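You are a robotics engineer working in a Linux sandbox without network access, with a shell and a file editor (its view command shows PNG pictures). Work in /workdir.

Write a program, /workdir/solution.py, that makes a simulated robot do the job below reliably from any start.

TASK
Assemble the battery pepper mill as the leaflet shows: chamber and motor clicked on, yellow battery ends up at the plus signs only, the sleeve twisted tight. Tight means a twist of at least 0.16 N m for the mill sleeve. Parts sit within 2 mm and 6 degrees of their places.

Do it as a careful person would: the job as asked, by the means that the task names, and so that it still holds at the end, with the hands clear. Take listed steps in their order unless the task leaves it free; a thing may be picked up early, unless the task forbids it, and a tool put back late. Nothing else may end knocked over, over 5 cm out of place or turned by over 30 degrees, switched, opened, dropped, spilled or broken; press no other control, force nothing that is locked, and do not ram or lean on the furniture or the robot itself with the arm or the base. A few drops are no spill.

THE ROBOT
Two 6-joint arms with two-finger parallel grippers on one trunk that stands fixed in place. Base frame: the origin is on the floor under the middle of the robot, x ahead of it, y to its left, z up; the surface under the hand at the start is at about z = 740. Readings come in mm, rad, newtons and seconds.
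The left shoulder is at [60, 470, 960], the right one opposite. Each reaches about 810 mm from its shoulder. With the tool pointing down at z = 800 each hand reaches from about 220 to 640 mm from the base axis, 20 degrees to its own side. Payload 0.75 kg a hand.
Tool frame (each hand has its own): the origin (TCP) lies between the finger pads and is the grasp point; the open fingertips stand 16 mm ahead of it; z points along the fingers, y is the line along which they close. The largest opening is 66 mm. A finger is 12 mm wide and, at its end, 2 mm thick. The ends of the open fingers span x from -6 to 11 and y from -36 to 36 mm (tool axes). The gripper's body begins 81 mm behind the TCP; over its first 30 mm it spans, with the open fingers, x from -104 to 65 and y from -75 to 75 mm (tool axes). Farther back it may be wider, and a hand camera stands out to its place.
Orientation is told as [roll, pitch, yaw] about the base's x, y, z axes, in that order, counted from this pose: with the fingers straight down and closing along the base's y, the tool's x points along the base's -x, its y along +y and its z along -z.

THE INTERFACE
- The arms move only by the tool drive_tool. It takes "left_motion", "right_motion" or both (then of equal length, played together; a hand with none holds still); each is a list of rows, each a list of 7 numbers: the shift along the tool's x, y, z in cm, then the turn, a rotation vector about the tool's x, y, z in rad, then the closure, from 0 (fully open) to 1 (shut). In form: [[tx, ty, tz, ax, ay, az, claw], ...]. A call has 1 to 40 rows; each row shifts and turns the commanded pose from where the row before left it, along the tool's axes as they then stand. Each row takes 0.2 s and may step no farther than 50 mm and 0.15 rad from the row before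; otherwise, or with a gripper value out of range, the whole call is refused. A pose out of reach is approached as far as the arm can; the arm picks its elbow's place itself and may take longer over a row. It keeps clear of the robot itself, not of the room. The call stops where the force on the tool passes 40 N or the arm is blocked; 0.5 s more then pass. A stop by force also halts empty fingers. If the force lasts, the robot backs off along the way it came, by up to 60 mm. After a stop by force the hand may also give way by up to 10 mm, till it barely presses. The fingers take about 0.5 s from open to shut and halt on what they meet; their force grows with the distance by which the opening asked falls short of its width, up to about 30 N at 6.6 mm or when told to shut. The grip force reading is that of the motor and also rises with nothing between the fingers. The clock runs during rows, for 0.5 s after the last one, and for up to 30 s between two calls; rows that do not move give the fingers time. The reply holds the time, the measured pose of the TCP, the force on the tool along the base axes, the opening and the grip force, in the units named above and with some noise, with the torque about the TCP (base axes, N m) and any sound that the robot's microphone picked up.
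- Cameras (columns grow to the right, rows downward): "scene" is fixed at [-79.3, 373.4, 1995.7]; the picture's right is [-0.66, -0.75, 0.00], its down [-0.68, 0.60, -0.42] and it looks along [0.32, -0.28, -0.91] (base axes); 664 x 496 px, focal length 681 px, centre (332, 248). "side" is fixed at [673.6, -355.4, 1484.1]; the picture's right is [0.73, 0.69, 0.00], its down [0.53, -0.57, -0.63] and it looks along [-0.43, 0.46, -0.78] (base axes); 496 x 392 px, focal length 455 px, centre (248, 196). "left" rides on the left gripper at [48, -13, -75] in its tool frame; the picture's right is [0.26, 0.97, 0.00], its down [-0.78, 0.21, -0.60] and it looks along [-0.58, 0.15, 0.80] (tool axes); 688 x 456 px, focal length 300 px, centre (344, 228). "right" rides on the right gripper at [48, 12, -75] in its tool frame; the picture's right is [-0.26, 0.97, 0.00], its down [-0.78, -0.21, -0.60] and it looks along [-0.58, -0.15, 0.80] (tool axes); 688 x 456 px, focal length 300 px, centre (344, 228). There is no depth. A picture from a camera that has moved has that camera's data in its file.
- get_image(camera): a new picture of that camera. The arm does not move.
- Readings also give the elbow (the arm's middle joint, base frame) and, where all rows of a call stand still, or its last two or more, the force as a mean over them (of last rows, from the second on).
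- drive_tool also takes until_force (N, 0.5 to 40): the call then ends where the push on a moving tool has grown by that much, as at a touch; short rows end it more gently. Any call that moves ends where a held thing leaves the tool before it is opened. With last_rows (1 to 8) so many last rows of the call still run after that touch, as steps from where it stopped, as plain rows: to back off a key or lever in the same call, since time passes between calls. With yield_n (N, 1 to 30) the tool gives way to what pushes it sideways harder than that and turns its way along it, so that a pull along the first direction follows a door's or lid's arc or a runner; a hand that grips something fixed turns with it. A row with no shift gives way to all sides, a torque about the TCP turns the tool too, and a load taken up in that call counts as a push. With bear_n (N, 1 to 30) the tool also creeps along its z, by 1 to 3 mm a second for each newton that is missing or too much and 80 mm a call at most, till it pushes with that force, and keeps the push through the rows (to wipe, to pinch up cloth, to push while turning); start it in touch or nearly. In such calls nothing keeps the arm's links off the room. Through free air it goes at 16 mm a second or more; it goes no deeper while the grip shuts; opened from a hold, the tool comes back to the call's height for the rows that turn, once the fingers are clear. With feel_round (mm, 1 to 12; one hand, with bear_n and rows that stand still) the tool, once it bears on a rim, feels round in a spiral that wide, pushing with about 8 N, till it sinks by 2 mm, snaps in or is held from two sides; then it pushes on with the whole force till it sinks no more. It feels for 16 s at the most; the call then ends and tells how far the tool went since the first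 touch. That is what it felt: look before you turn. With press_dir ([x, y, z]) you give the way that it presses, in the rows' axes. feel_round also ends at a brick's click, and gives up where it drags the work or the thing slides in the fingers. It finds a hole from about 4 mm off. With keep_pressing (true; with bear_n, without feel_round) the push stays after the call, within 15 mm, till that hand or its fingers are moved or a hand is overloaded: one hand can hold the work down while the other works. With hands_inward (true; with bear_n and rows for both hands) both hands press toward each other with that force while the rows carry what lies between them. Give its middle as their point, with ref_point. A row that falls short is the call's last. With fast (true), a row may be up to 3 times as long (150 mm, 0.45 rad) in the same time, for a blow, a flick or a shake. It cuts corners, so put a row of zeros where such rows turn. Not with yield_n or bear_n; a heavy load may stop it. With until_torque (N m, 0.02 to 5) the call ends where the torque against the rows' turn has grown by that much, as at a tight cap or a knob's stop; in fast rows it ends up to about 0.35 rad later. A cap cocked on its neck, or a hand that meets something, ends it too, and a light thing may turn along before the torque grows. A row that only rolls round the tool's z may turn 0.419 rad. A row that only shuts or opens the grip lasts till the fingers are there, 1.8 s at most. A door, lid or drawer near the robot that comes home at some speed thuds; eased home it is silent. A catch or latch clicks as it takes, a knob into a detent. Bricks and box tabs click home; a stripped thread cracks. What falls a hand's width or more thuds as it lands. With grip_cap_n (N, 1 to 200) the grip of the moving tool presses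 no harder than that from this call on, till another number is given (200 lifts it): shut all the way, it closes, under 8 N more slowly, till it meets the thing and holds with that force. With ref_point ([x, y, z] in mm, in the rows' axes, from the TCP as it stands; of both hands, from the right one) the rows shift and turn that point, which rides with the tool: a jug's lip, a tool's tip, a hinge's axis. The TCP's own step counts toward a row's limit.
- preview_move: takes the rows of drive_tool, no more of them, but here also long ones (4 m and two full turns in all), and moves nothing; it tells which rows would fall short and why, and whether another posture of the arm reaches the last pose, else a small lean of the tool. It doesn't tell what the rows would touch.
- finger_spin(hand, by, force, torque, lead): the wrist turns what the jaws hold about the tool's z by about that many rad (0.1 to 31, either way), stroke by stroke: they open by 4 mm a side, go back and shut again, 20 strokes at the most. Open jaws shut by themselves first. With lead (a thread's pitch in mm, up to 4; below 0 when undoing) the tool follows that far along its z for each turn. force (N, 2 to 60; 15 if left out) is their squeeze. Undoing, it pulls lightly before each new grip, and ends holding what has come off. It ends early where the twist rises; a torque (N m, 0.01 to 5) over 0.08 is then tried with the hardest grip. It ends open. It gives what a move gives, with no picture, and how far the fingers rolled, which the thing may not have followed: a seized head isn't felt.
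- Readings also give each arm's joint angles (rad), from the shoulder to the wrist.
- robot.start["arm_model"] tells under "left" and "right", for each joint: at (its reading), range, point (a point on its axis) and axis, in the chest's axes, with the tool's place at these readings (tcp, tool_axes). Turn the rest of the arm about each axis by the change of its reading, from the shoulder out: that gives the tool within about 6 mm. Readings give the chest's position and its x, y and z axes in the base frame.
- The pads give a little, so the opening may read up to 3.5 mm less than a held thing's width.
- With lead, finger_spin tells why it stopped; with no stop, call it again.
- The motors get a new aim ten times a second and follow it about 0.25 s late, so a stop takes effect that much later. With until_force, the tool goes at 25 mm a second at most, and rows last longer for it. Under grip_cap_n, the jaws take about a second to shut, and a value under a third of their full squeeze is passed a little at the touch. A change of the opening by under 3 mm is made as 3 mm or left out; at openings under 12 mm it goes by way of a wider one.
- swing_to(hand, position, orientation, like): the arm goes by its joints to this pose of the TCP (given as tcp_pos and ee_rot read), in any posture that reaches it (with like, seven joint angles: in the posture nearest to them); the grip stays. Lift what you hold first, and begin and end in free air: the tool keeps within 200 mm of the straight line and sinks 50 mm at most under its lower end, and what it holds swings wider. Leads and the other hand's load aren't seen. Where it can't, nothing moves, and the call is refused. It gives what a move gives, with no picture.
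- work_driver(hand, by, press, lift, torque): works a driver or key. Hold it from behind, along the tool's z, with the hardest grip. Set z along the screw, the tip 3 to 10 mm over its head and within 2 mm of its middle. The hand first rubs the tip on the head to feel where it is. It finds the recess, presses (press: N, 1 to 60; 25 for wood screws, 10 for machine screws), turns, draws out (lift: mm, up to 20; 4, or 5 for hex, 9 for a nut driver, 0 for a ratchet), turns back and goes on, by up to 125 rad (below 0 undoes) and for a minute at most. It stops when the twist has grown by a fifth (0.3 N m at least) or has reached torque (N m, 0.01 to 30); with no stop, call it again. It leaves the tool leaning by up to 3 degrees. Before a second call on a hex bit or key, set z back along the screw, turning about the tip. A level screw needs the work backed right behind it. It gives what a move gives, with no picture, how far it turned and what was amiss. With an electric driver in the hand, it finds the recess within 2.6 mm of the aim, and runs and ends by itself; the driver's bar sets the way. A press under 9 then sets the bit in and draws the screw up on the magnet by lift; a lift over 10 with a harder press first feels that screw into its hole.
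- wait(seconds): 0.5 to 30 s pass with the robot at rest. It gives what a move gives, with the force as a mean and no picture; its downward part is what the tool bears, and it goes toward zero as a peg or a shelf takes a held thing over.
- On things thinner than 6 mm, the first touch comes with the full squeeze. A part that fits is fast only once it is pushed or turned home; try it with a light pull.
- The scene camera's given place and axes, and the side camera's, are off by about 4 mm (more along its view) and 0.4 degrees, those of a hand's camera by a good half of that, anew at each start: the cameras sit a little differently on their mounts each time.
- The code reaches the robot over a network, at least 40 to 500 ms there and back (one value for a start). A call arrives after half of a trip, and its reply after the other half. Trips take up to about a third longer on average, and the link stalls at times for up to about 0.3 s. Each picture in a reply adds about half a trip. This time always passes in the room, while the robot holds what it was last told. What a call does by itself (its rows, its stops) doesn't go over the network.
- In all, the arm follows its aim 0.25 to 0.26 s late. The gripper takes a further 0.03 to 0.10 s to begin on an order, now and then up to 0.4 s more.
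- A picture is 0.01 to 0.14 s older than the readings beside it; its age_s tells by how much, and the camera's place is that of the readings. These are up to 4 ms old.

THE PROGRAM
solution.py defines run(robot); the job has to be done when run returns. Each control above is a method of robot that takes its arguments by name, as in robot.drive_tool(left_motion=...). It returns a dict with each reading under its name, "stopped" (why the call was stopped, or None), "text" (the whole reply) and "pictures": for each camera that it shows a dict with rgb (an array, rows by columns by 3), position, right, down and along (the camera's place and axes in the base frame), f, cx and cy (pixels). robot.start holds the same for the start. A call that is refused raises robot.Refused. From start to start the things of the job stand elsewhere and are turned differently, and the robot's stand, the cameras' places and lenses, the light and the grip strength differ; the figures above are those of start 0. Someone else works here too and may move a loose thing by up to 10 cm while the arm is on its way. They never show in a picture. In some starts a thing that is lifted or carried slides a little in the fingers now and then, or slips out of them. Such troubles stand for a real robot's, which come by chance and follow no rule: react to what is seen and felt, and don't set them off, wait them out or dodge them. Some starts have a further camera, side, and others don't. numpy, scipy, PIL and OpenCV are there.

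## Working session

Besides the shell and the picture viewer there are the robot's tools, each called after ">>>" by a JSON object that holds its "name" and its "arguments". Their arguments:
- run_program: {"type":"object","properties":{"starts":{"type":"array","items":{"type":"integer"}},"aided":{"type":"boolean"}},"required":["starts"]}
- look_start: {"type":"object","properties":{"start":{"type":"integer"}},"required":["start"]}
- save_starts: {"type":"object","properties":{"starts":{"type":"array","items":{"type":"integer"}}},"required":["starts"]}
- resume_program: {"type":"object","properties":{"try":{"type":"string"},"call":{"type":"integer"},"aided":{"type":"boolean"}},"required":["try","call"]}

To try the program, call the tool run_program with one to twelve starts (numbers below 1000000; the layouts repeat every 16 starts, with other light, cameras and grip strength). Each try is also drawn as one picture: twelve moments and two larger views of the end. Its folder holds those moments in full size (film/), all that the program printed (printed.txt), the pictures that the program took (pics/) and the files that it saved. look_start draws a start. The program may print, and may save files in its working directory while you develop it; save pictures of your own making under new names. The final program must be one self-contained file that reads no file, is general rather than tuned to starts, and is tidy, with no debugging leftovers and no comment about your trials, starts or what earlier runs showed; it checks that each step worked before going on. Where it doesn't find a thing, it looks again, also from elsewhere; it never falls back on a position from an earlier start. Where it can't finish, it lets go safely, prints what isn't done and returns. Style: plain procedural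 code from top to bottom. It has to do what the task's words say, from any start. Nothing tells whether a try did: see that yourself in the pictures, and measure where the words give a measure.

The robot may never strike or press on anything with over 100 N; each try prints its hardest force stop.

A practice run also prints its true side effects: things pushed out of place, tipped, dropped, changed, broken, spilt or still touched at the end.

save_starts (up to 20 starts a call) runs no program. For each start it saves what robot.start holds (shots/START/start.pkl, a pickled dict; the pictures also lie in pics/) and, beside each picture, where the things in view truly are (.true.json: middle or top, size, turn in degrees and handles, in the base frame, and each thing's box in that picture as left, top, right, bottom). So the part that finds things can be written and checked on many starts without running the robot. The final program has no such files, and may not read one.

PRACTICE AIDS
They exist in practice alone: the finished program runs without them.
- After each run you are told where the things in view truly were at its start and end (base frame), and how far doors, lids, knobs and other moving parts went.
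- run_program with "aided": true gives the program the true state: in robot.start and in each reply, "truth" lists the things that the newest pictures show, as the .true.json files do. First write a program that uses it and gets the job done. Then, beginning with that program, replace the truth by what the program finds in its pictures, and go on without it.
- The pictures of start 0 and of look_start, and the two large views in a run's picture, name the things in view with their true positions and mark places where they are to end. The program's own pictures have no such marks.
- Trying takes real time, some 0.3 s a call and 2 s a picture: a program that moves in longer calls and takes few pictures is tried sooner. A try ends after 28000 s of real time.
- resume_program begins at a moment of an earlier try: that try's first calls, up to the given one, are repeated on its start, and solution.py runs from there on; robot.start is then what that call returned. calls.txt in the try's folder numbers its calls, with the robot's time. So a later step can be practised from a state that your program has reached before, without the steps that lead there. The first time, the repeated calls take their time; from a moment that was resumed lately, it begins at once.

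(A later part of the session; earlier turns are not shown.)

```bash
cd /workdir; cat dev/src/j_grip.py
```

```text
# ---------------------------------------------------------------- the mill

# The parts in the order of the leaflet, each battery with its well.
ORDER = [(FOOT, 0), (RING, 0), (SHAFT, 0), (CHAMBER, 0), (MOTOR, 0),
         (BATTERY, 0), (BATTERY, 1), (BATTERY, 2), (BATTERY, 3), (SLEEVE, 0)]
# For each part: the height of its lower end over the foot's, and the heights over that at which it first
# has to be in line, at which it meets its opening, and to which it has to come while it is held.
SEATS = {RING: (25, 16, 16, 11), SHAFT: (25, 16, 16, 0), CHAMBER: (34.2, 49, 7, 0), MOTOR: (72, 11, 7, 0),
         BATTERY: (141, 39, 36, 30), SLEEVE: (86, 113, 91, 0)}
THREAD_LENGTH = 3.0


def on_mill(shape):
    return next((part for part in WORLD.mill if part.shape is shape), None)


def seat_for(shape, well=0):
    """Where a part belongs on the mill. The batteries for the minus wells go in upside down."""
    foot, (height, clear, entry, release) = WORLD.mill[0], SEATS[shape]
    pos = foot.pos + (height + (well > 1) * shape.height) * foot.rot[:, 2]
    if shape is BATTERY:
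        pos = pos + (on_mill(MOTOR) or foot).rot @ (WELLS[well] * [1, 1, 0])
    seat = new_part(shape, pos, foot.rot @ about(0, np.pi * (well > 1)))
    seat.clear, seat.hover, seat.entry, seat.release = clear, clear + 25, entry, release
    return seat


# ---------------------------------------------------------------- choosing a grip

WIDTH = {FOOT: 52, RING: 26, SHAFT: 11, CHAMBER: 52, MOTOR: 45.6, BATTERY: 14, SLEEVE: 52}
# For each part: the heights at which it may be held, and how far ahead of the TCP that point may then lie.
GRIPS = {FOOT: ((21,), (5,)), RING: ((13,), (11.5,)), SHAFT: ((35.5,), (11, 14)), CHAMBER: ((35,), (5,)),
         MOTOR: ((62, 80), (4, 10)), BATTERY: ((25.2,), (11.8, 13.5)), SLEEVE: ((85, 105), (4, 10))}
AZIMUTHS = np.radians(np.arange(0, 360, 10))


def opening_for(shape):
    return min(WIDTH[shape] + 24, FULL_OPENING)


def new_grip(shape, lean, roll, height, reach):
    """A way to hold a part, as its pose in the tool frame. At lean 0 the fingers come from over its top."""
    rot = tool_axes(0.0, np.pi / 2 - lean, roll)
    grip = new_part(shape, [0, 0, reach] - height * rot[2], rot.T)
    grip.reach = reach
    return grip


def grips(shape):
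    """All ways to hold a part, each with how well it is liked."""
    heights, reaches = GRIPS[shape]
    for lean, roll, height, reach in itertools.product(np.radians(np.arange(0, 181, 15)), (0, np.pi), heights, reaches):
        grip = new_grip(shape, lean, roll, height, reach)
        skin = grip.pos + shape.skin @ grip.rot.T
        if min(solid_distance(solid, skin).min() for solid in BODY) > 8 and (lean > 0 or roll == 0):
            yield (1 - 0.1 * lean) * (1 if reach == reaches[0] else 0.5), grip


def stand_off(grip):
    """How far the hand has to draw back for its fingertips to be well clear of the part."""
    skin = grip.pos + grip.shape.skin @ grip.rot.T
    return FINGERTIP - skin[np.abs(skin[:, 0]) < 20, 2].min(initial=grip.reach) + 24


def way_out(grip, rot):
    """The shift that takes open fingers clear of a part that they have put on the mill."""
    return 40 * UP if grip.shape is BATTERY else -stand_off(grip) * rot[..., 2]


def tool_poses(grip, pos, rot):
    """Poses of the tool that go with a grip and the part's pose, turned all round the part's axis."""
    axes = rot @ about(2, AZIMUTHS) @ grip.rot.T
    return pos - axes @ grip.pos, axes


def ease(hand, pos, rot, shifts):
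    """How comfortably (up to 1) the arm takes tool poses and these shifts from them, and the postures."""
    q = np.array([inverse(hand, pos + shift, rot) for shift in [0] + shifts])
    comfort = np.minimum(ramp(leeway(q), 0.03, 0.3), ramp(q[..., 2], 0.45, 1.0)).min(axis=0)
    return np.where(np.abs(q - q[0]).max(axis=(0, 2)) < 0.9, comfort, 0), q


def roominess(hand, postures, limits, width, ignore):
    """From 0 to 1: how the gaps round an arm in some postures compare with the least and the ample ones."""
    gaps = [clearance(hand, q, width, ignore=ignore, other=parked(OTHER[hand])) for q in postures]
    return np.sqrt(np.minimum.reduce([ramp(gap, *limit) for gap, limit in zip(gaps, limits)]))


def table_options(hand, grip, place, ignore, least=0.0):
    """For each azimuth: how good a grip is to take a part from a place, or to set it down there (0: no good).

    Also gives the postures at the place, drawn back from it, and lifted.
    """
    pos, rot = tool_poses(grip, place.pos, upright_to(place.rot[:, 2]))
    value, q = ease(hand, pos, rot, [-stand_off(grip) * rot[..., 2], 40 * UP])
    value *= ramp(-rot[:, 2, 2], 0, 0.4) * (1 - ramp(np.abs(rot[:, 2, 1]), 0.1, 0.7))
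    good = value > least
    value[~good] = 0
    if good.any():
        value[good] *= roominess(hand, [q[0, good], q[:2, good].mean(axis=0), q[1, good]],
                                 [(1, 8), (3, 10), (8, 18)], opening_for(grip.shape), ignore)
    return value, q


def seat_options(hand, grip, seat, ignore, least=0.0):
    """For each azimuth: how good a grip is to bring a part to its seat.

    Also gives the postures at the seat, hovering over it, and drawn away from it.
    """
    pos, rot = tool_poses(grip, seat.pos + seat.release * UP, seat.rot)
    value, q = ease(hand, pos, rot, [(seat.hover - seat.release) * UP, way_out(grip, rot)])
    good = value > least
    value[~good] = 0
    if good.any():
        # A finger may come to rest on a battery that is already in.
        tightest = (-5.5, 2) if grip.shape is BATTERY else (0.5, 6)
        value[good] *= roominess(hand, q[:, good], [tightest, (8, 18), (5, 15)], WIDTH[grip.shape] + 5, ignore)
    return value, q


def takes(part, ignore):
    """The ways to get a part into a hand, the best first: (value, hand, grip)."""
    if part.hand:
        return [(1.0, part.hand, part)]
    ways = [(liking * table_options(hand, grip, part, ignore)[0].max(), hand, grip)
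            for liking, grip in grips(part.shape) for hand in HANDS]
    return sorted((way for way in ways if way[0] > 0), key=lambda way: -way[0])


def best_way(ways, options, goal, ignore, least=0.0):
    """Of some ways to take a part, the best one that also brings it to a goal: (value, hand, grip)."""
    best = (least, None, None)
    for value, hand, grip in ways:
        if value > best[0]:
            value *= options(hand, grip, goal, ignore, best[0] / value)[0].max()
            best = max(best, (value, hand, grip), key=lambda way: way[0])
    return best


def choose(hand, value, q, task):
    """The best of the options that the arm can get to; it goes there. Gives the option's index."""
    for i in np.argsort(-np.where(value > 0, value - np.nan_to_num(sweep(q, posture(hand))) / 20000, -9))[:4]:
        path = plan_path(hand, q[i]) if value[i] > 0 else None
        if path:
            take_path(hand, path)
            return i
    raise Trouble(f'the {hand} hand finds no way to {task}')


# ---------------------------------------------------------------- room on the table

def room_at(points, ignore):
    """The level distance from some points to the nearest thing that stands or lies on the table."""
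    things = [part.pos + part.shape.skin @ part.rot.T for part in WORLD.parts if part not in ignore and not part.hand]
    things = np.concatenate(things + [post.corners for post in WORLD.posts] + [np.zeros((1, 3))])
    room = norm(points[..., None, :2] - things[:, :2]).min(axis=-1)
    return np.minimum.reduce([room] + [solid_distance(stand, points) for stand in WORLD.stands])


def level_room(points):
    """The distance from some points to the nearest edge of a board."""
    edges = ndimage.maximum_filter(WORLD.floor, 3) != ndimage.minimum_filter(WORLD.floor, 3)
    return CELL * ndimage.distance_transform_edt(~edges)[cells(points)]


def floor_spots(low, high, step):
    spots = grid_points(low, high, step, [0.0]).reshape(-1, 3)
    spots[:, 2] = WORLD.floor[cells(spots)]
    return spots


def table_places(part):
    """Free, level places to set a part down at, standing or lying."""
    shape, spots = part.shape, floor_spots((260, -120), (490, 400), 15.0)
    worth = np.minimum(room_at(spots, [part]), 110) + np.minimum(level_room(spots), 15 + shape.height / 2)
    worth -= 0.15 * norm(spots[:, :2] - [360, 80])
    for fixed in WORLD.mill[:1]:
        worth -= (170 - norm(spots - fixed.pos)).clip(min=0)
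    for _ in range(6):
        spot = spots[worth.argmax()]
        worth[norm(spots - spot) < 70] = -np.inf
        for axis in [UP] * (shape is not BATTERY) + list(heading(AZIMUTHS[::3], 0 * AZIMUTHS[::3]).T):
            place = new_part(shape, spot + resting_height(shape, axis) * UP - axis * shape.height / 2, upright_to(axis))
            skin = place.pos + shape.skin @ place.rot.T
            if room_at(skin, [part]).min() > 25 and level_room(skin).min() > 6:
                yield place


def stopover(part, onward):
    """The best way to take a part to a place on the table: (value, hand, grip, place).

    Onward is a function that tells how good a place is for going on from there.
    """
    ways, best = takes(part, [part]), (0.0, None, None, None)
    for place in table_places(part) if ways else ():
        value, hand, grip = best_way(ways, table_options, place, [part], best[0])
        if hand:
            best = max(best, (min(value, onward(place)), hand, grip, place), key=lambda way: way[0])
            if best[0] > min(0.7 * ways[0][0], 0.3):
                break
    return best


TURNER, HOLDER = 'left', 'right'
TURNING_GRIP = new_grip(SLEEVE, 0.0, 0.0, 105, 4)
HOLDING_GRIPS = [new_grip(MOTOR, np.radians(lean), 0.0, 5, 5) for lean in (80, 75, 70)]


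def mill_worth(spots):
    """From 0 to 1: how good some spots are for the mill to stand at, for both arms' reach and for room."""
    value = np.ones(len(spots))
    for hand, grip in ((TURNER, TURNING_GRIP), (HOLDER, HOLDING_GRIPS[1])):
        pos, rot = tool_poses(grip, spots[:, None] + SEATS[grip.shape][0] * UP, np.eye(3))
        rot = np.tile(rot, (len(spots), 1, 1))
        comfort = ease(hand, pos.reshape(-1, 3), rot, [-stand_off(grip) * rot[..., 2]])[0]
        value = np.minimum(value, comfort.reshape(len(spots), -1).max(axis=1))
    for part in WORLD.parts:
        if part.shape in (MOTOR, BATTERY, SLEEVE) and part not in WORLD.mill and not part.hand:
            value *= 0.2 + 0.8 * ramp(norm(spots - middle(part)), 80, 100 if part.shape is MOTOR else 125)
    own = WORLD.mill + [part for part in WORLD.parts if part.shape is FOOT]
    return value * ramp(room_at(spots, own), 32, 65) * ramp(level_room(spots), 25, 36)
```

```bash
cd /workdir; cat dev/src/k_pick.py dev/src/l_place.py dev/h.py
```

```text
# ---------------------------------------------------------------- picking up

SURE = 0.3
IN_HAND = np.array([2.5, 0.5, 2.5, 0.025, 0.1, 0.025])


def others_than(*parts):
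    return [part for part in WORLD.parts if part not in parts]


def shows(view, part):
    """Whether a picture shows a part where it is taken to be."""
    copy = Record(**vars(part))
    return fit_part(copy, [view], 1.5, 0.02, others_than(part)) > SURE


def locate(part, views, shift, swing):
    """Fits a loose part to new pictures of it; the last one has to show it."""
    fit_part(part, views, shift, swing, WORLD.parts)
    if not views or not shows(views[-1], part):
        WORLD.parts.remove(part)
        raise Trouble(f'the {part.shape.name} is not where it was')


def aligned(like, axis, target):
    """The tool axes nearest to some that lay a direction of the tool frame along a target direction."""
    return turn_onto(like @ axis, target) @ like


def centre_on(hand, pos, rot):
    """Brings the middle between the fingers onto that of this pose, so that both touch at once."""
    for _ in range(4):
        aside = pose_error(hand, pos, rot)[0] @ rot * [1, 1, 0]
        TRACE.append('c%.1f,%.1f' % tuple(aside[:2]))  # DEV
        if np.all(np.abs(aside) < [1.2, 0.45, 1]) or nudge(hand, np.zeros(3), 0.7 * rot @ aside, rot):
            break
    print('DEV centre', *TRACE) if LOUD > 1 else 0; TRACE.clear()  # DEV


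def close_on(hand, shape):
    set_opening(hand, 0.0, grip_cap_n=6)
    set_opening(hand, 0.0, grip_cap_n=200)
    take_readings(WORLD.robot.wait(seconds=0.5))
    print('DEV closed', shape.name, ARM[hand].width, WORLD.reply[hand + '_gripper_force'])  # DEV
    return -4.5 < ARM[hand].width - GRIPS[shape][2] < 2.5


def take_over(hand, part):
    """Notes that a part now moves with a hand, centred between its fingers."""
    (origin, frame), (pos, rot) = tool_pose(hand), world_pose(part)
    pos, rot = (pos - origin) @ frame, frame.T @ rot
    along = (np.array([0, 0, GRIPS[part.shape][1]]) - pos) @ rot[:, 2]
    pinch, level = (pos + along * rot[:, 2]) * [1, 0, 1], unit(rot[:, 2] * [1, 0, 1])
    part.pos, part.rot = pinch - along * level, aligned(rot, UP, level)
    part.hand, ARM[hand].held = hand, part


def check_hold(hand):
    """Looks how the part lies in the hand."""
    part, view = ARM[hand].held, steady_look(hand)
    for scale in (1, 2.5):
        copy = Record(**vars(part))
        fit_groups([([copy], IN_HAND * [scale, 1, scale, 1, scale, 1])], [view], others_than(part), starts=60)
        if copy.score > SURE and ARM[hand].width > GRIPS[part.shape][2] - 5:
            part.pos, part.rot = copy.pos, copy.rot
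            return view
    raise Trouble(f'the {part.shape.name} is not held as it should be')


def pick(hand, part, grip, views):
    """Takes a part up from where it lies."""
    value, q = pick_options(hand, part, grip)
    best = (value - sweep(q[1], posture(hand)) / 20000)
    best = np.nanargmax(np.where(value > 0, best, -9))
    set_opening(hand, opening_for(part.shape))
    travel(hand, q[1, best])
    locate(part, views + [steady_look(hand)], 1.5, 0.03)
    rot = aligned(forward(hand, q[0, best])[1], grip.rot[:, 2], part.rot[:, 2])
    short = glide(hand, part.pos - rot @ grip.pos, rot, np.zeros(3), rot[:, 2])
    centre_on(hand, part.pos - rot @ grip.pos, rot)
    if short > 2.5 or not close_on(hand, part.shape):
        set_opening(hand, opening_for(part.shape))
        shift_hand(hand, -(grip.depth + 24) * rot[:, 2])
        raise Trouble(f'the fingers did not get hold of the {part.shape.name}')
    take_over(hand, part)
    shift_hand(hand, 45 * UP)
    check_hold(hand)


# ---------------------------------------------------------------- putting on

ON_TABLE = np.array([2.0, 2.0, 1.0, 0.01, 0.01, 0.001])


def lower_end(part, seat):
    """The middle of the end of a held part that goes in first, in the tool frame."""
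    return part.pos + (seat.rot[2, 2] < 0) * part.shape.height * part.rot[:, 2]


def pose_over(part, seat, height, like):
    """The tool's pose that has the held part this high over its seat."""
    rot = aligned(like, part.rot[:, 2], seat.rot[:, 2])
    return seat.pos + height * WORLD.mill[0].rot[:, 2] - rot @ part.pos, rot


def junction(part, seat):
    """Points round the opening that a part goes into, and round the part's end as it hovers there."""
    base = seat.pos - (seat.rot[2, 2] < 0) * part.shape.height * UP
    radius = max(part.shape.radius, 13) + 1.5
    return np.concatenate([base + ring_points(radius, height, AZIMUTHS[::3])
                           for height in (seat.clear + 1, seat.clear + 14)])


def measure(hand, views, scale=1.0):
    """Fits the held part and the mill to the same pictures."""
    part = ARM[hand].held
    mill_spread = ON_TABLE * scale
    if part.shape is BATTERY:
        mill_spread[5] = 0.04 * scale
    doubt = fit_groups([([part], IN_HAND * scale), (WORLD.mill, mill_spread)], views, WORLD.parts)
    return doubt


def line_up(hand, part, well):
    """Brings the held part to just over its opening, measuring with both hands' cameras."""
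    seat, helper = seat_for(part.shape, well), OTHER[hand]
    part.depth = FINGERTIP - (part.pos + part.shape.skin @ part.rot.T)[:, 2].min()
    value, q = place_options(hand, part, part, seat)
    if value.max() <= 0:
        raise Trouble(f'the {part.shape.name} cannot be brought to the mill as it is held')
    best = np.nanargmax(np.where(value > 0, value - sweep(q[1], posture(hand)) / 20000, -9))
    like = forward(hand, q[0, best])[1]
    travel(hand, q[1, best])
    own = check_hold(hand)
    side = look_at(helper, junction(part, seat), [own], [part], 120.0, q[:, best], steepest=0.7)
    measure(hand, [view for view in (side, steady_look(hand)) if view], 1.5)
    for height in (8, 6, 4):
        seat = seat_for(part.shape, well)
        glide(hand, *pose_over(part, seat, seat.clear + height, like), lower_end(part, seat), -UP)
        before = world_pose(part)[0] - seat.pos
        measure(hand, [steady_look(helper), look(hand)], 0.5)
        if norm(world_pose(part)[0] - seat_for(part.shape, well).pos - before) < 1.0:
            break
    return like


def press(hand, point, most):
    """Presses straight down with a point of the tool, harder and harder, until it clicks; then eases off."""
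    arm, (pos, rot) = ARM[hand], tool_pose(hand)
    jac = jacobian(hand, posture(hand), pos + rot @ point)
    yielding, load, clicked = -jac[2] / STIFFNESS, 0, False
    for change in [4] * int(most / 4):
        miss = pose_error(hand, pos, rot, point)[0]
        back = np.linalg.solve(jac, np.r_[miss[:2], np.zeros(4)])
        stopped = drive({hand: [arm.command + change * yielding + back]}, rest=2)
        load += change
        print('DEV press', load, (-pose_error(hand, pos, rot, point)[0]).round(1), np.degrees(turn_vector(tool_pose(hand)[1] @ rot.T)).round(1), arm.force, arm.moment)  # DEV
        clicked = 'snap' in WORLD.sounds
        if stopped:
            return clicked
        if clicked:
            break
    drive({hand: [arm.command - load * yielding]}, rest=2)
    print('DEV eased', (-pose_error(hand, pos, rot, point)[0]).round(1), arm.force)  # DEV
    return clicked


def let_go(hand):
    """Opens the fingers and draws them away from the part."""
    part, arm = ARM[hand].held, ARM[hand]
    part.depth = FINGERTIP - (part.pos + part.shape.skin @ part.rot.T)[:, 2].min()
    set_opening(hand, GRIPS[part.shape][2] + 4 if part.shape is BATTERY else opening_for(part.shape))
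    (part.pos, part.rot), part.hand, arm.held = world_pose(part), None, None
    take_readings(WORLD.robot.wait(seconds=0.5))
    shift_hand(hand, way_out(part, tool_pose(hand)[1]))


def put_on(hand, part, well):
    like = line_up(hand, part, well)
    seat = seat_for(part.shape, well)
    tip = lower_end(part, seat)
    WORLD.sounds = ''
    clicks = part.shape in (CHAMBER, MOTOR)
    short = glide(hand, *pose_over(part, seat, seat.release - 2.0 * clicks, like), tip, -UP)
    print('DEV short', short, ARM[hand].force)  # DEV
    if clicks and short < 6:
        print('DEV click', press(hand, tip, 36))  # DEV
    let_go(hand)


def T(az,dip,roll): return tool_axes(*np.radians([az,dip,roll]))
def snap(c,tag):
    v=look(c); v.tag=tag; print('pic',len(VIEWS)-1,c,tag,v.n); return v
def state(tag=''):
    print('STATE',tag,'t',WORLD.reply['t'],[(p.shape.name,middle(p).round(1).tolist()) for p in WORLD.mill])
def guarded(f):
    def g(robot):
        try: f(robot)
        except Exception: print(traceback.format_exc())
        dump_views()
    return g
_fit_groups=fit_groups
FITS=[]
def fit_groups(groups,views,*a,**k):
    r=_fit_groups(groups,views,*a,**k)
    if LOUD: FITS.append(([Record(**vars(p)) for g,_ in groups for p in g],[VIEWS.index(v) for v in views if v in VIEWS]))
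    return r
_dump_views=dump_views
def dump_views():
    _dump_views(); dump('fits',FITS)
def step(shape,well=0):
    seat=seat_for(shape,well)
    part=[p for p in WORLD.parts if p.shape is shape and p not in WORLD.mill][0]
    v,hand,grip=best_grip(part,seat); print('STEP',shape.name,hand,v,np.degrees(grip.lean),WORLD.reply['t'])
    park(OTHER[hand])
    views=inspect(hand,part,2); locate(part,views,2.0,0.1)
    pick(hand,part,grip,views)
    put_on(hand,part,well)
    seat=seat_for(shape,well); part.pos,part.rot=seat.pos,aligned(part.rot,UP,seat.rot[:,2])
    vs=[steady_look(OTHER[hand]),look(hand)]
    fit_groups([([part],np.array([1,1,4+4*(shape is BATTERY),.03,.03,.01])),(WORLD.mill,ON_TABLE)],vs,WORLD.parts)
    seat=seat_for(shape,well); print('off seat',part.pos-seat.pos,np.degrees(angle_between(part.rot[:,2],seat.rot[:,2])))
    part.pos,part.rot=seat.pos,aligned(part.rot,UP,seat.rot[:,2]); WORLD.mill.append(part)
    take_readings(WORLD.robot.wait(seconds=0.5)); checkpoint(shape.name[-4:]+str(well)); state()
```

```bash
cd /workdir; cat dev/src/a_head.py dev/src/b_kin.py dev/src/c_move.py dev/src/d_cam.py
```

```text
"""Assembles the battery pepper mill.

The program calibrates both arms from their own pictures, finds the parts, and then fits them
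one by one in the order of the leaflet. Lengths are in mm and angles in rad, in the base frame.
"""
import itertools

import cv2
import numpy as np
from scipy import ndimage
from scipy.spatial import ConvexHull
from scipy.spatial.transform import Rotation

HANDS = ('left', 'right')
OTHER = {'left': 'right', 'right': 'left'}
UP = np.array([0.0, 0.0, 1.0])
TABLE, BOARD = 740.0, 750.0


class Record:
    """A plain bundle of named values."""

    def __init__(self, **values):
        vars(self).update(values)


class Trouble(Exception):
    """A step did not work out; the text says what was seen or felt."""


ARM = {}
WORLD = Record()


# ---------------------------------------------------------------- geometry

def unit(v):
    return v / np.linalg.norm(v, axis=-1, keepdims=True)


def norm(v):
    return np.linalg.norm(v, axis=-1)


def turn(vector):
    return Rotation.from_rotvec(vector).as_matrix()


def turn_vector(matrix):
    return Rotation.from_matrix(matrix).as_rotvec()


def about(axis, angle):
    """Rotation matrices about the x, y or z axis (0, 1, 2), for one angle or an array of them."""
    c, s = np.cos(angle), np.sin(angle)
    i, j = (axis + 1) % 3, (axis + 2) % 3
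    m = np.zeros(np.shape(angle) + (3, 3))
    m[..., axis, axis] = 1.0
    m[..., i, i], m[..., j, j], m[..., i, j], m[..., j, i] = c, c, -s, s
    return m


def angle_between(a, b):
    return float(np.arctan2(norm(np.cross(a, b)), np.dot(a, b)))


def turn_onto(a, b):
    """The smallest rotation that takes direction a to direction b."""
    axis = np.cross(a, b)
    if norm(axis) < 1e-9:
        axis = np.cross(a, np.eye(3)[np.argmin(np.abs(a))])
    return turn(unit(axis) * angle_between(a, b))


def heading(azimuth, elevation=0.0):
    return np.array([np.cos(azimuth) * np.cos(elevation), np.sin(azimuth) * np.cos(elevation),
                     np.sin(elevation)])


def tool_axes(azimuth, dip, roll):
    """A tool that points to the azimuth, dipping below the level; at roll 0 its camera is below."""
    return about(2, azimuth) @ about(1, np.pi / 2 + dip) @ about(2, roll)


def steps(first, last, spacing):
    return np.linspace(first, last, int(np.ceil(abs(last - first) / spacing)) + 1)


def wrap(angle):
    return (angle + np.pi) % (2 * np.pi) - np.pi


# ---------------------------------------------------------------- kinematics

SIDE = {'left': 1.0, 'right': -1.0}
SHOULDER = {hand: np.array([60.0, 470.0 * SIDE[hand], 960.0]) for hand in HANDS}
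UPPER_ARM = np.array([59.55, 0.0, 300.0])
FOREARM, WRIST_TO_TCP = 300.0, 199.75
FULL_OPENING = 66.0
# The wrist is kept bent to one side, so no path crosses its singular straight posture.
JOINT_LOW = np.array([-2.9, -1.7, 0.36, -2.95, 0.22, -2.95])
JOINT_HIGH = np.array([2.9, 1.15, 2.95, 2.95, 2.08, 2.95])


def base_pose(hand, ideal=False):
    """The place and axes of an arm's base: as calibrated, or as the robot's own readings assume."""
    return (SHOULDER[hand], np.eye(3)) if ideal else (SHOULDER[hand] + ARM[hand].base[:3], ARM[hand].tilt)


def chain(hand, q, ideal=False):
    """Joint axes, points on them, and the TCP's place and axes, for one or many postures."""
    q, sign, (origin, tilt) = np.asarray(q, float), -SIDE[hand], base_pose(hand, ideal)
    waist = tilt @ about(2, sign * q[..., 0])
    upper = waist @ about(1, q[..., 1])
    fore = upper @ about(1, q[..., 2])
    rolled = fore @ about(2, sign * q[..., 3])
    rot = rolled @ about(1, q[..., 4]) @ about(2, sign * q[..., 5])
    elbow = origin + upper @ UPPER_ARM
    wrist = elbow + FOREARM * fore[..., 2]
    shoulder = np.broadcast_to(origin, elbow.shape)
    axes = np.stack([sign * waist[..., 2], waist[..., 1], waist[..., 1], sign * fore[..., 2],
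                     rolled[..., 1], sign * rot[..., 2]], axis=-2)
    points = np.stack([shoulder, shoulder, elbow, wrist, wrist, wrist], axis=-2)
    return axes, points, wrist + WRIST_TO_TCP * rot[..., 2], rot


def forward(hand, q, ideal=False):
    return chain(hand, q, ideal)[2:]


def jacobian(hand, q, point=None):
    """How a point of the tool (the TCP if none is given) shifts and turns with each joint."""
    axes, points, tcp, _ = chain(hand, q)
    return np.vstack([np.cross(axes, (tcp if point is None else point) - points).T, axes.T])


def inverse(hand, pos, rot):
    """The postures for one or many poses of the TCP; NaN where they are outside the working range."""
    sign, (origin, tilt) = -SIDE[hand], base_pose(hand)
    wrist, rot = (pos - WRIST_TO_TCP * rot[..., 2] - origin) @ tilt, tilt.T @ rot
    upper, crank = norm(UPPER_ARM), np.arctan2(UPPER_ARM[0], UPPER_ARM[2])
    bend = np.arccos(np.clip((norm(wrist) ** 2 - upper ** 2 - FOREARM ** 2) / (2 * upper * FOREARM), -1, 1))
    azimuth = np.arctan2(wrist[..., 1], wrist[..., 0])
    lean = (np.arctan2(norm(wrist[..., :2]), wrist[..., 2])
            - np.arctan2(FOREARM * np.sin(bend), upper + FOREARM * np.cos(bend)))
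    m = about(1, -lean - bend) @ about(2, -azimuth) @ rot
    q = np.stack([sign * azimuth, lean - crank, bend + crank, sign * np.arctan2(m[..., 1, 2], m[..., 0, 2]),
                  np.arccos(m[..., 2, 2].clip(-1, 1)), sign * np.arctan2(m[..., 2, 1], -m[..., 2, 0])], axis=-1)
    return np.where(leeway(q)[..., None] >= 0, q, np.nan)


def leeway(q):
    """How far the joint that is nearest to the end of its range is from it."""
    return np.minimum(q - JOINT_LOW, JOINT_HIGH - q).min(axis=-1)


def posture_near(hand, pos, rot, q, ideal=False):
    """The posture for a pose that lies close to that of posture q."""
    weight = np.array([1, 1, 1, 200, 200, 200.0])
    for _ in range(4):
        p, r = forward(hand, q, ideal)
        jac = jacobian(hand, q) * weight[:, None]
        miss = np.r_[pos - p, turn_vector(rot @ r.T)] * weight
        q = q + np.linalg.solve(jac.T @ jac + 25 * np.eye(6), jac.T @ miss)
    return q


def harmonics(q):
    return np.array([np.ones(6), np.sin(q), np.cos(q)])


def joint_error(hand, q):
    """By how much the true joint angles exceed the readings, near this posture."""
    return (ARM[hand].offset * harmonics(q)).sum(axis=0)


def set_calibration(hand, values):
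    arm = ARM[hand]
    arm.calibration, arm.offset = values, values[:18].reshape(3, 6)
    arm.base, arm.tilt, arm.mount = values[18:24], turn(values[21:24]), values[24:]


# ---------------------------------------------------------------- moving the arms

# Friction lets each joint trail its command by up to this much either way; the shoulder also sags.
PLAY = np.array([0.0016, 0.015, 0.005, 0.0016, 0.003, 0.0025])
SAG = np.array([0, 0.008, 0, 0, 0, 0])
STIFFNESS = np.array([150.0, 200.0, 330.0, 50.0, 90.0, 40.0]) * 1000
LEVER = np.array([500.0, 500.0, 400.0, 200.0, 250.0, 60.0])


def take_readings(reply):
    for hand, arm in ARM.items():
        arm.read_pos = np.array(reply[hand + '_tcp_pos'])
        arm.read_rot = (Rotation.from_euler('xyz', reply[hand + '_ee_rot']).as_matrix()
                        @ np.diag([-1.0, 1.0, -1.0]))
        joints = np.delete(reply[hand + '_joint angles'], 2)
        arm.read = posture_near(hand, arm.read_pos, arm.read_rot, joints, ideal=True)
        arm.width = reply[hand + '_width']
        arm.force = np.array(reply[hand + '_ft_force'])
        arm.moment = np.array(reply[hand + '_moment'])
    WORLD.reply = reply
    WORLD.sounds += ''.join(line for line in reply['text'].splitlines() if line.startswith('heard'))
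    return reply


def start_arms(robot):
    WORLD.robot, WORLD.sounds = robot, ''
    for hand in HANDS:
        ARM[hand] = Record(claw=0.0, held=None, slack=np.zeros(6), biases=[])
        set_calibration(hand, np.zeros(30))
    take_readings(robot.start)
    for arm in ARM.values():
        arm.command = arm.read.copy()


def posture(hand):
    """The true joint angles."""
    return ARM[hand].read + joint_error(hand, ARM[hand].read)


def tool_pose(hand):
    return forward(hand, posture(hand))


def rows_through(hand, commands):
    """Rows of drive_tool that take the command through these postures, straight in joint space."""
    arm = ARM[hand]
    rows, last = [], arm.command
    for command in commands:
        for count in itertools.count(max(1, int(np.abs(command - last).max() / 0.2 + 0.999))):
            pos, rot = forward(hand, np.linspace(last, command, count + 1), ideal=True)
            shifts = np.einsum('nji,nj->ni', rot[:-1], np.diff(pos, axis=0))
            turns = turn_vector(rot[:-1].transpose(0, 2, 1) @ rot[1:])
            if norm(shifts).max() < 48 and norm(turns).max() < 0.145:
                break
        rows += np.c_[shifts / 10, turns, np.full(count, arm.claw)].tolist()
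        last = command
    return rows


def still_rows(hand, count):
    return [[0.0] * 6 + [ARM[hand].claw] for _ in range(count)]


def drive(commands, rest=0, **options):
    """Plays lists of commanded postures, one list for each hand named. Tells why it stopped."""
    rows = {hand: rows_through(hand, path) for hand, path in commands.items()}
    length = max(len(r) for r in rows.values()) + rest
    rows = {hand: r + still_rows(hand, length - len(r)) for hand, r in rows.items()}
    for first in range(0, length, 40):
        motions = {hand + '_motion': r[first:first + 40] for hand, r in rows.items()}
        reply = take_readings(WORLD.robot.drive_tool(**motions, **options))
        if reply['stopped']:
            for hand in commands:
                ARM[hand].command = ARM[hand].read.copy()
            return reply['stopped']
        short = [hand for hand in commands if any(key.startswith(hand + ' hand') for key in reply)]
        if short:
            for hand in commands:
                anchor(hand)
            return 'a row fell short'
    for hand, path in commands.items():
        if len(path):
            ARM[hand].command = np.array(path[-1])
    return None


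def anchor(hand):
    """Makes the commanded pose known again by commanding the pose that is read."""
    arm = ARM[hand]
    take_readings(WORLD.robot.swing_to(
        hand=hand, position=WORLD.reply[hand + '_tcp_pos'], orientation=WORLD.reply[hand + '_ee_rot'],
        like=WORLD.reply[hand + '_joint angles']))


def follow(hand, path, fine=False, rest=0, **options):
    """Moves along true postures, taking up the play of each joint that has to move.

    A fine move builds on the present command, so that it also makes up for a steady error.
    """
    arm = ARM[hand]
    lag = arm.command - arm.read
    last, slack, commands = posture(hand), np.where(SAG > 0, np.clip(lag + SAG, -PLAY, PLAY), arm.slack), []
    error = lag - slack if fine else -SAG
    for q in path:
        moving = np.abs(q - last) * LEVER > 0.1
        slack = np.where(moving, np.sign(q - last) * PLAY, slack)
        last = np.where(moving, q, last)
        commands.append(last - joint_error(hand, last) + slack + error)
    stopped = drive({hand: commands}, rest, **options)
    arm.slack = np.zeros(6) if stopped else slack
    return stopped


def nudge(hand, point, shift, rot):
    """A short step of a point of the tool. A stiff joint is not turned back just a little; the others step in."""
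    q, (pos, axes), weight = posture(hand), tool_pose(hand), np.array([1, 1, 1, 70, 70, 70])
    jac = jacobian(hand, q, pos + axes @ point) * weight[:, None]
    wanted = np.r_[shift, 0.5 * turn_vector(rot @ axes.T)] * weight
    change = np.linalg.solve(jac, wanted)
    idle = (change * ARM[hand].slack < 0) & (np.abs(change) < PLAY) & (PLAY > 0.004)
    change = np.linalg.lstsq(jac * ~idle, wanted, rcond=None)[0]
    return follow(hand, [q + change], fine=True)


def pose_error(hand, pos, rot, point=np.zeros(3)):
    """How far a point of the tool (tool frame) is from where this pose puts it, and the angle."""
    p, r = tool_pose(hand)
    return pos + rot @ point - p - r @ point, norm(turn_vector(rot @ r.T))


def set_opening(hand, width, **options):
    ARM[hand].claw = float(np.clip(1 - width / FULL_OPENING, 0, 1))
    return drive({hand: []}, rest=1, **options)


# ---------------------------------------------------------------- cameras

def camera_mount(hand, error=np.zeros(6)):
    """Place and axes of a hand's camera in its tool frame, with the mounting error applied."""
    s = SIDE[hand]
    along = unit(np.array([-0.5769, 0.1527 * s, 0.8024]))
    right = unit(np.cross([0.0, 0.0, s], along) * -s)
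    axes = np.stack([right, np.cross(along, right), along], axis=1)
    return np.array([47.65, -12.7 * s, -75.05]) + error[:3], turn(error[3:]) @ axes


def place_view(view):
    """Works out where a picture was taken from, and where both hands were, with the present calibration."""
    hand, arm = view.camera, ARM[view.camera]
    bias = np.median(arm.biases, axis=0)
    place, axes = camera_mount(hand)
    rot = turn(-bias[3:]) @ view.given_rot @ axes.T
    view.reads[hand] = posture_near(hand, view.given_pos - bias[:3] - rot @ place, rot, view.reads[hand], True)
    view.hands = {h: (*forward(h, q + joint_error(h, q)), view.widths[h]) for h, q in view.reads.items()}
    place, axes = camera_mount(hand, arm.mount)
    pos, rot = view.hands[hand][:2]
    view.pos, view.rot = pos + rot @ place, rot @ axes


def look(hand):
    """A new picture from a hand's camera."""
    picture, arm = WORLD.robot.get_image(camera=hand)['pictures'][hand], ARM[hand]
    view = Record(camera=hand, rgb=np.asarray(picture['rgb'], np.uint8), f=picture['f'], layers={},
                  centre=np.array([picture['cx'], picture['cy']]) - 0.5, given_pos=np.array(picture['position']),
                  given_rot=turn(turn_vector(np.array([picture['right'], picture['down'], picture['along']]).T)),
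                  reads={h: ARM[h].read for h in HANDS}, widths={h: ARM[h].width for h in HANDS})
    place, axes = camera_mount(hand)
    arm.biases.append(np.r_[view.given_pos - arm.read_pos - arm.read_rot @ place,
                            turn_vector(view.given_rot @ (arm.read_rot @ axes).T)])
    place_view(view)
    return view


def project(view, points):
    """Pixel positions and depths of points."""
    local = (points - view.pos) @ view.rot
    depth = local[..., 2]
    return local[..., :2] / np.maximum(depth, 1.0)[..., None] * view.f + view.centre, depth


def pixel_slopes(view, pixels, depth):
    """How the pixel positions of some points change as the points move."""
    slopes = np.dstack([np.broadcast_to(view.f * np.eye(2), (len(depth), 2, 2)), view.centre - pixels])
    return slopes / np.maximum(depth, 20)[:, None, None] @ view.rot.T


def rays(view, pixels):
    pixels = np.asarray(pixels, float)
    return unit(np.concatenate([(pixels - view.centre) / view.f, np.ones(pixels.shape[:-1] + (1,))],
                               axis=-1) @ view.rot.T)


def in_picture(view, pixels, depth):
    return (depth > 25) & np.all((pixels > 3) & (pixels < np.array(view.rgb.shape[1::-1]) - 4), axis=-1)


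def sample(image, pixels):
    pixels = pixels.astype(np.float32)
    return cv2.remap(image, pixels[..., 0], pixels[..., 1], cv2.INTER_LINEAR,
                     borderMode=cv2.BORDER_REPLICATE).astype(np.float32)


# ---------------------------------------------------------------- colours

def ramp(value, zero, one):
    return np.clip((value - zero) / (one - zero), 0, 1)


def balance_white(views, points):
    """Takes each camera's white from the paper around the printed points that it sees."""
    for hand in HANDS:
        colours = []
        for view in (v for v in views if v.camera == hand):
            pixels, depth = project(view, points + [0, 6, 0])
            pixels = pixels[in_picture(view, pixels, depth)].astype(int)
            colours.append(view.rgb[pixels[:, 1], pixels[:, 0]])
        colours = np.concatenate(colours)
        ARM[hand].white = np.median(colours[colours.min(axis=1) >= np.percentile(colours.min(axis=1), 70)], axis=0)


def layers(view):
    """A picture's tones, for finding edges, and how like each colour its pixels are (0 to 255)."""
    if not view.layers:
        image = cv2.GaussianBlur(view.rgb, (0, 0), 0.7) / ARM[view.camera].white.astype(np.float32)
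        red, green, blue = cv2.split(np.log(image + 0.06))
        warm, sunny, light = red - green, green - blue, image.max(axis=2)
        grey = ramp(np.abs(warm), 0.2, 0.12) * ramp(np.abs(sunny), 0.21, 0.13)
        tone, cool = (0.8 * image) ** 0.7, cv2.GaussianBlur(blue - red, (0, 0), 1)
        slope = np.hypot(*(cv2.Sobel(tone, -1, *order) for order in ((1, 0), (0, 1)))).max(axis=2)
        busy = ramp(cv2.GaussianBlur(cv2.dilate(slope, np.ones((3, 3))), (0, 0), 1.5), 0.1, 0.35)
        fine = ramp(cv2.morphologyEx(cool, cv2.MORPH_TOPHAT, np.ones((31, 31))), 0.07, 0.2)
        maps = dict(red=ramp(warm - sunny, 0.2, 0.45), green=ramp(warm, -0.12, -0.3),
                    yellow=ramp(sunny - np.abs(warm), 0.45, 0.7), pale=grey * ramp(light, 0.2, 0.35),
                    dark=grey * ramp(light, 0.7, 0.5),
                    board=ramp(warm, 0.17, 0.12) * ramp(sunny, 0.12, 0.2) * ramp(light, 0.4, 0.55),
                    steel=fine * busy * ramp(np.abs(cool), 0.45, 0.25), busy=busy, tone=tone)
        view.layers = {name: (255 * m.clip(0, 1)).astype(np.uint8) for name, m in maps.items()}
    return view.layers


def colour_map(view, colours):
    return np.maximum.reduce([layers(view)[name] for name in colours])
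```

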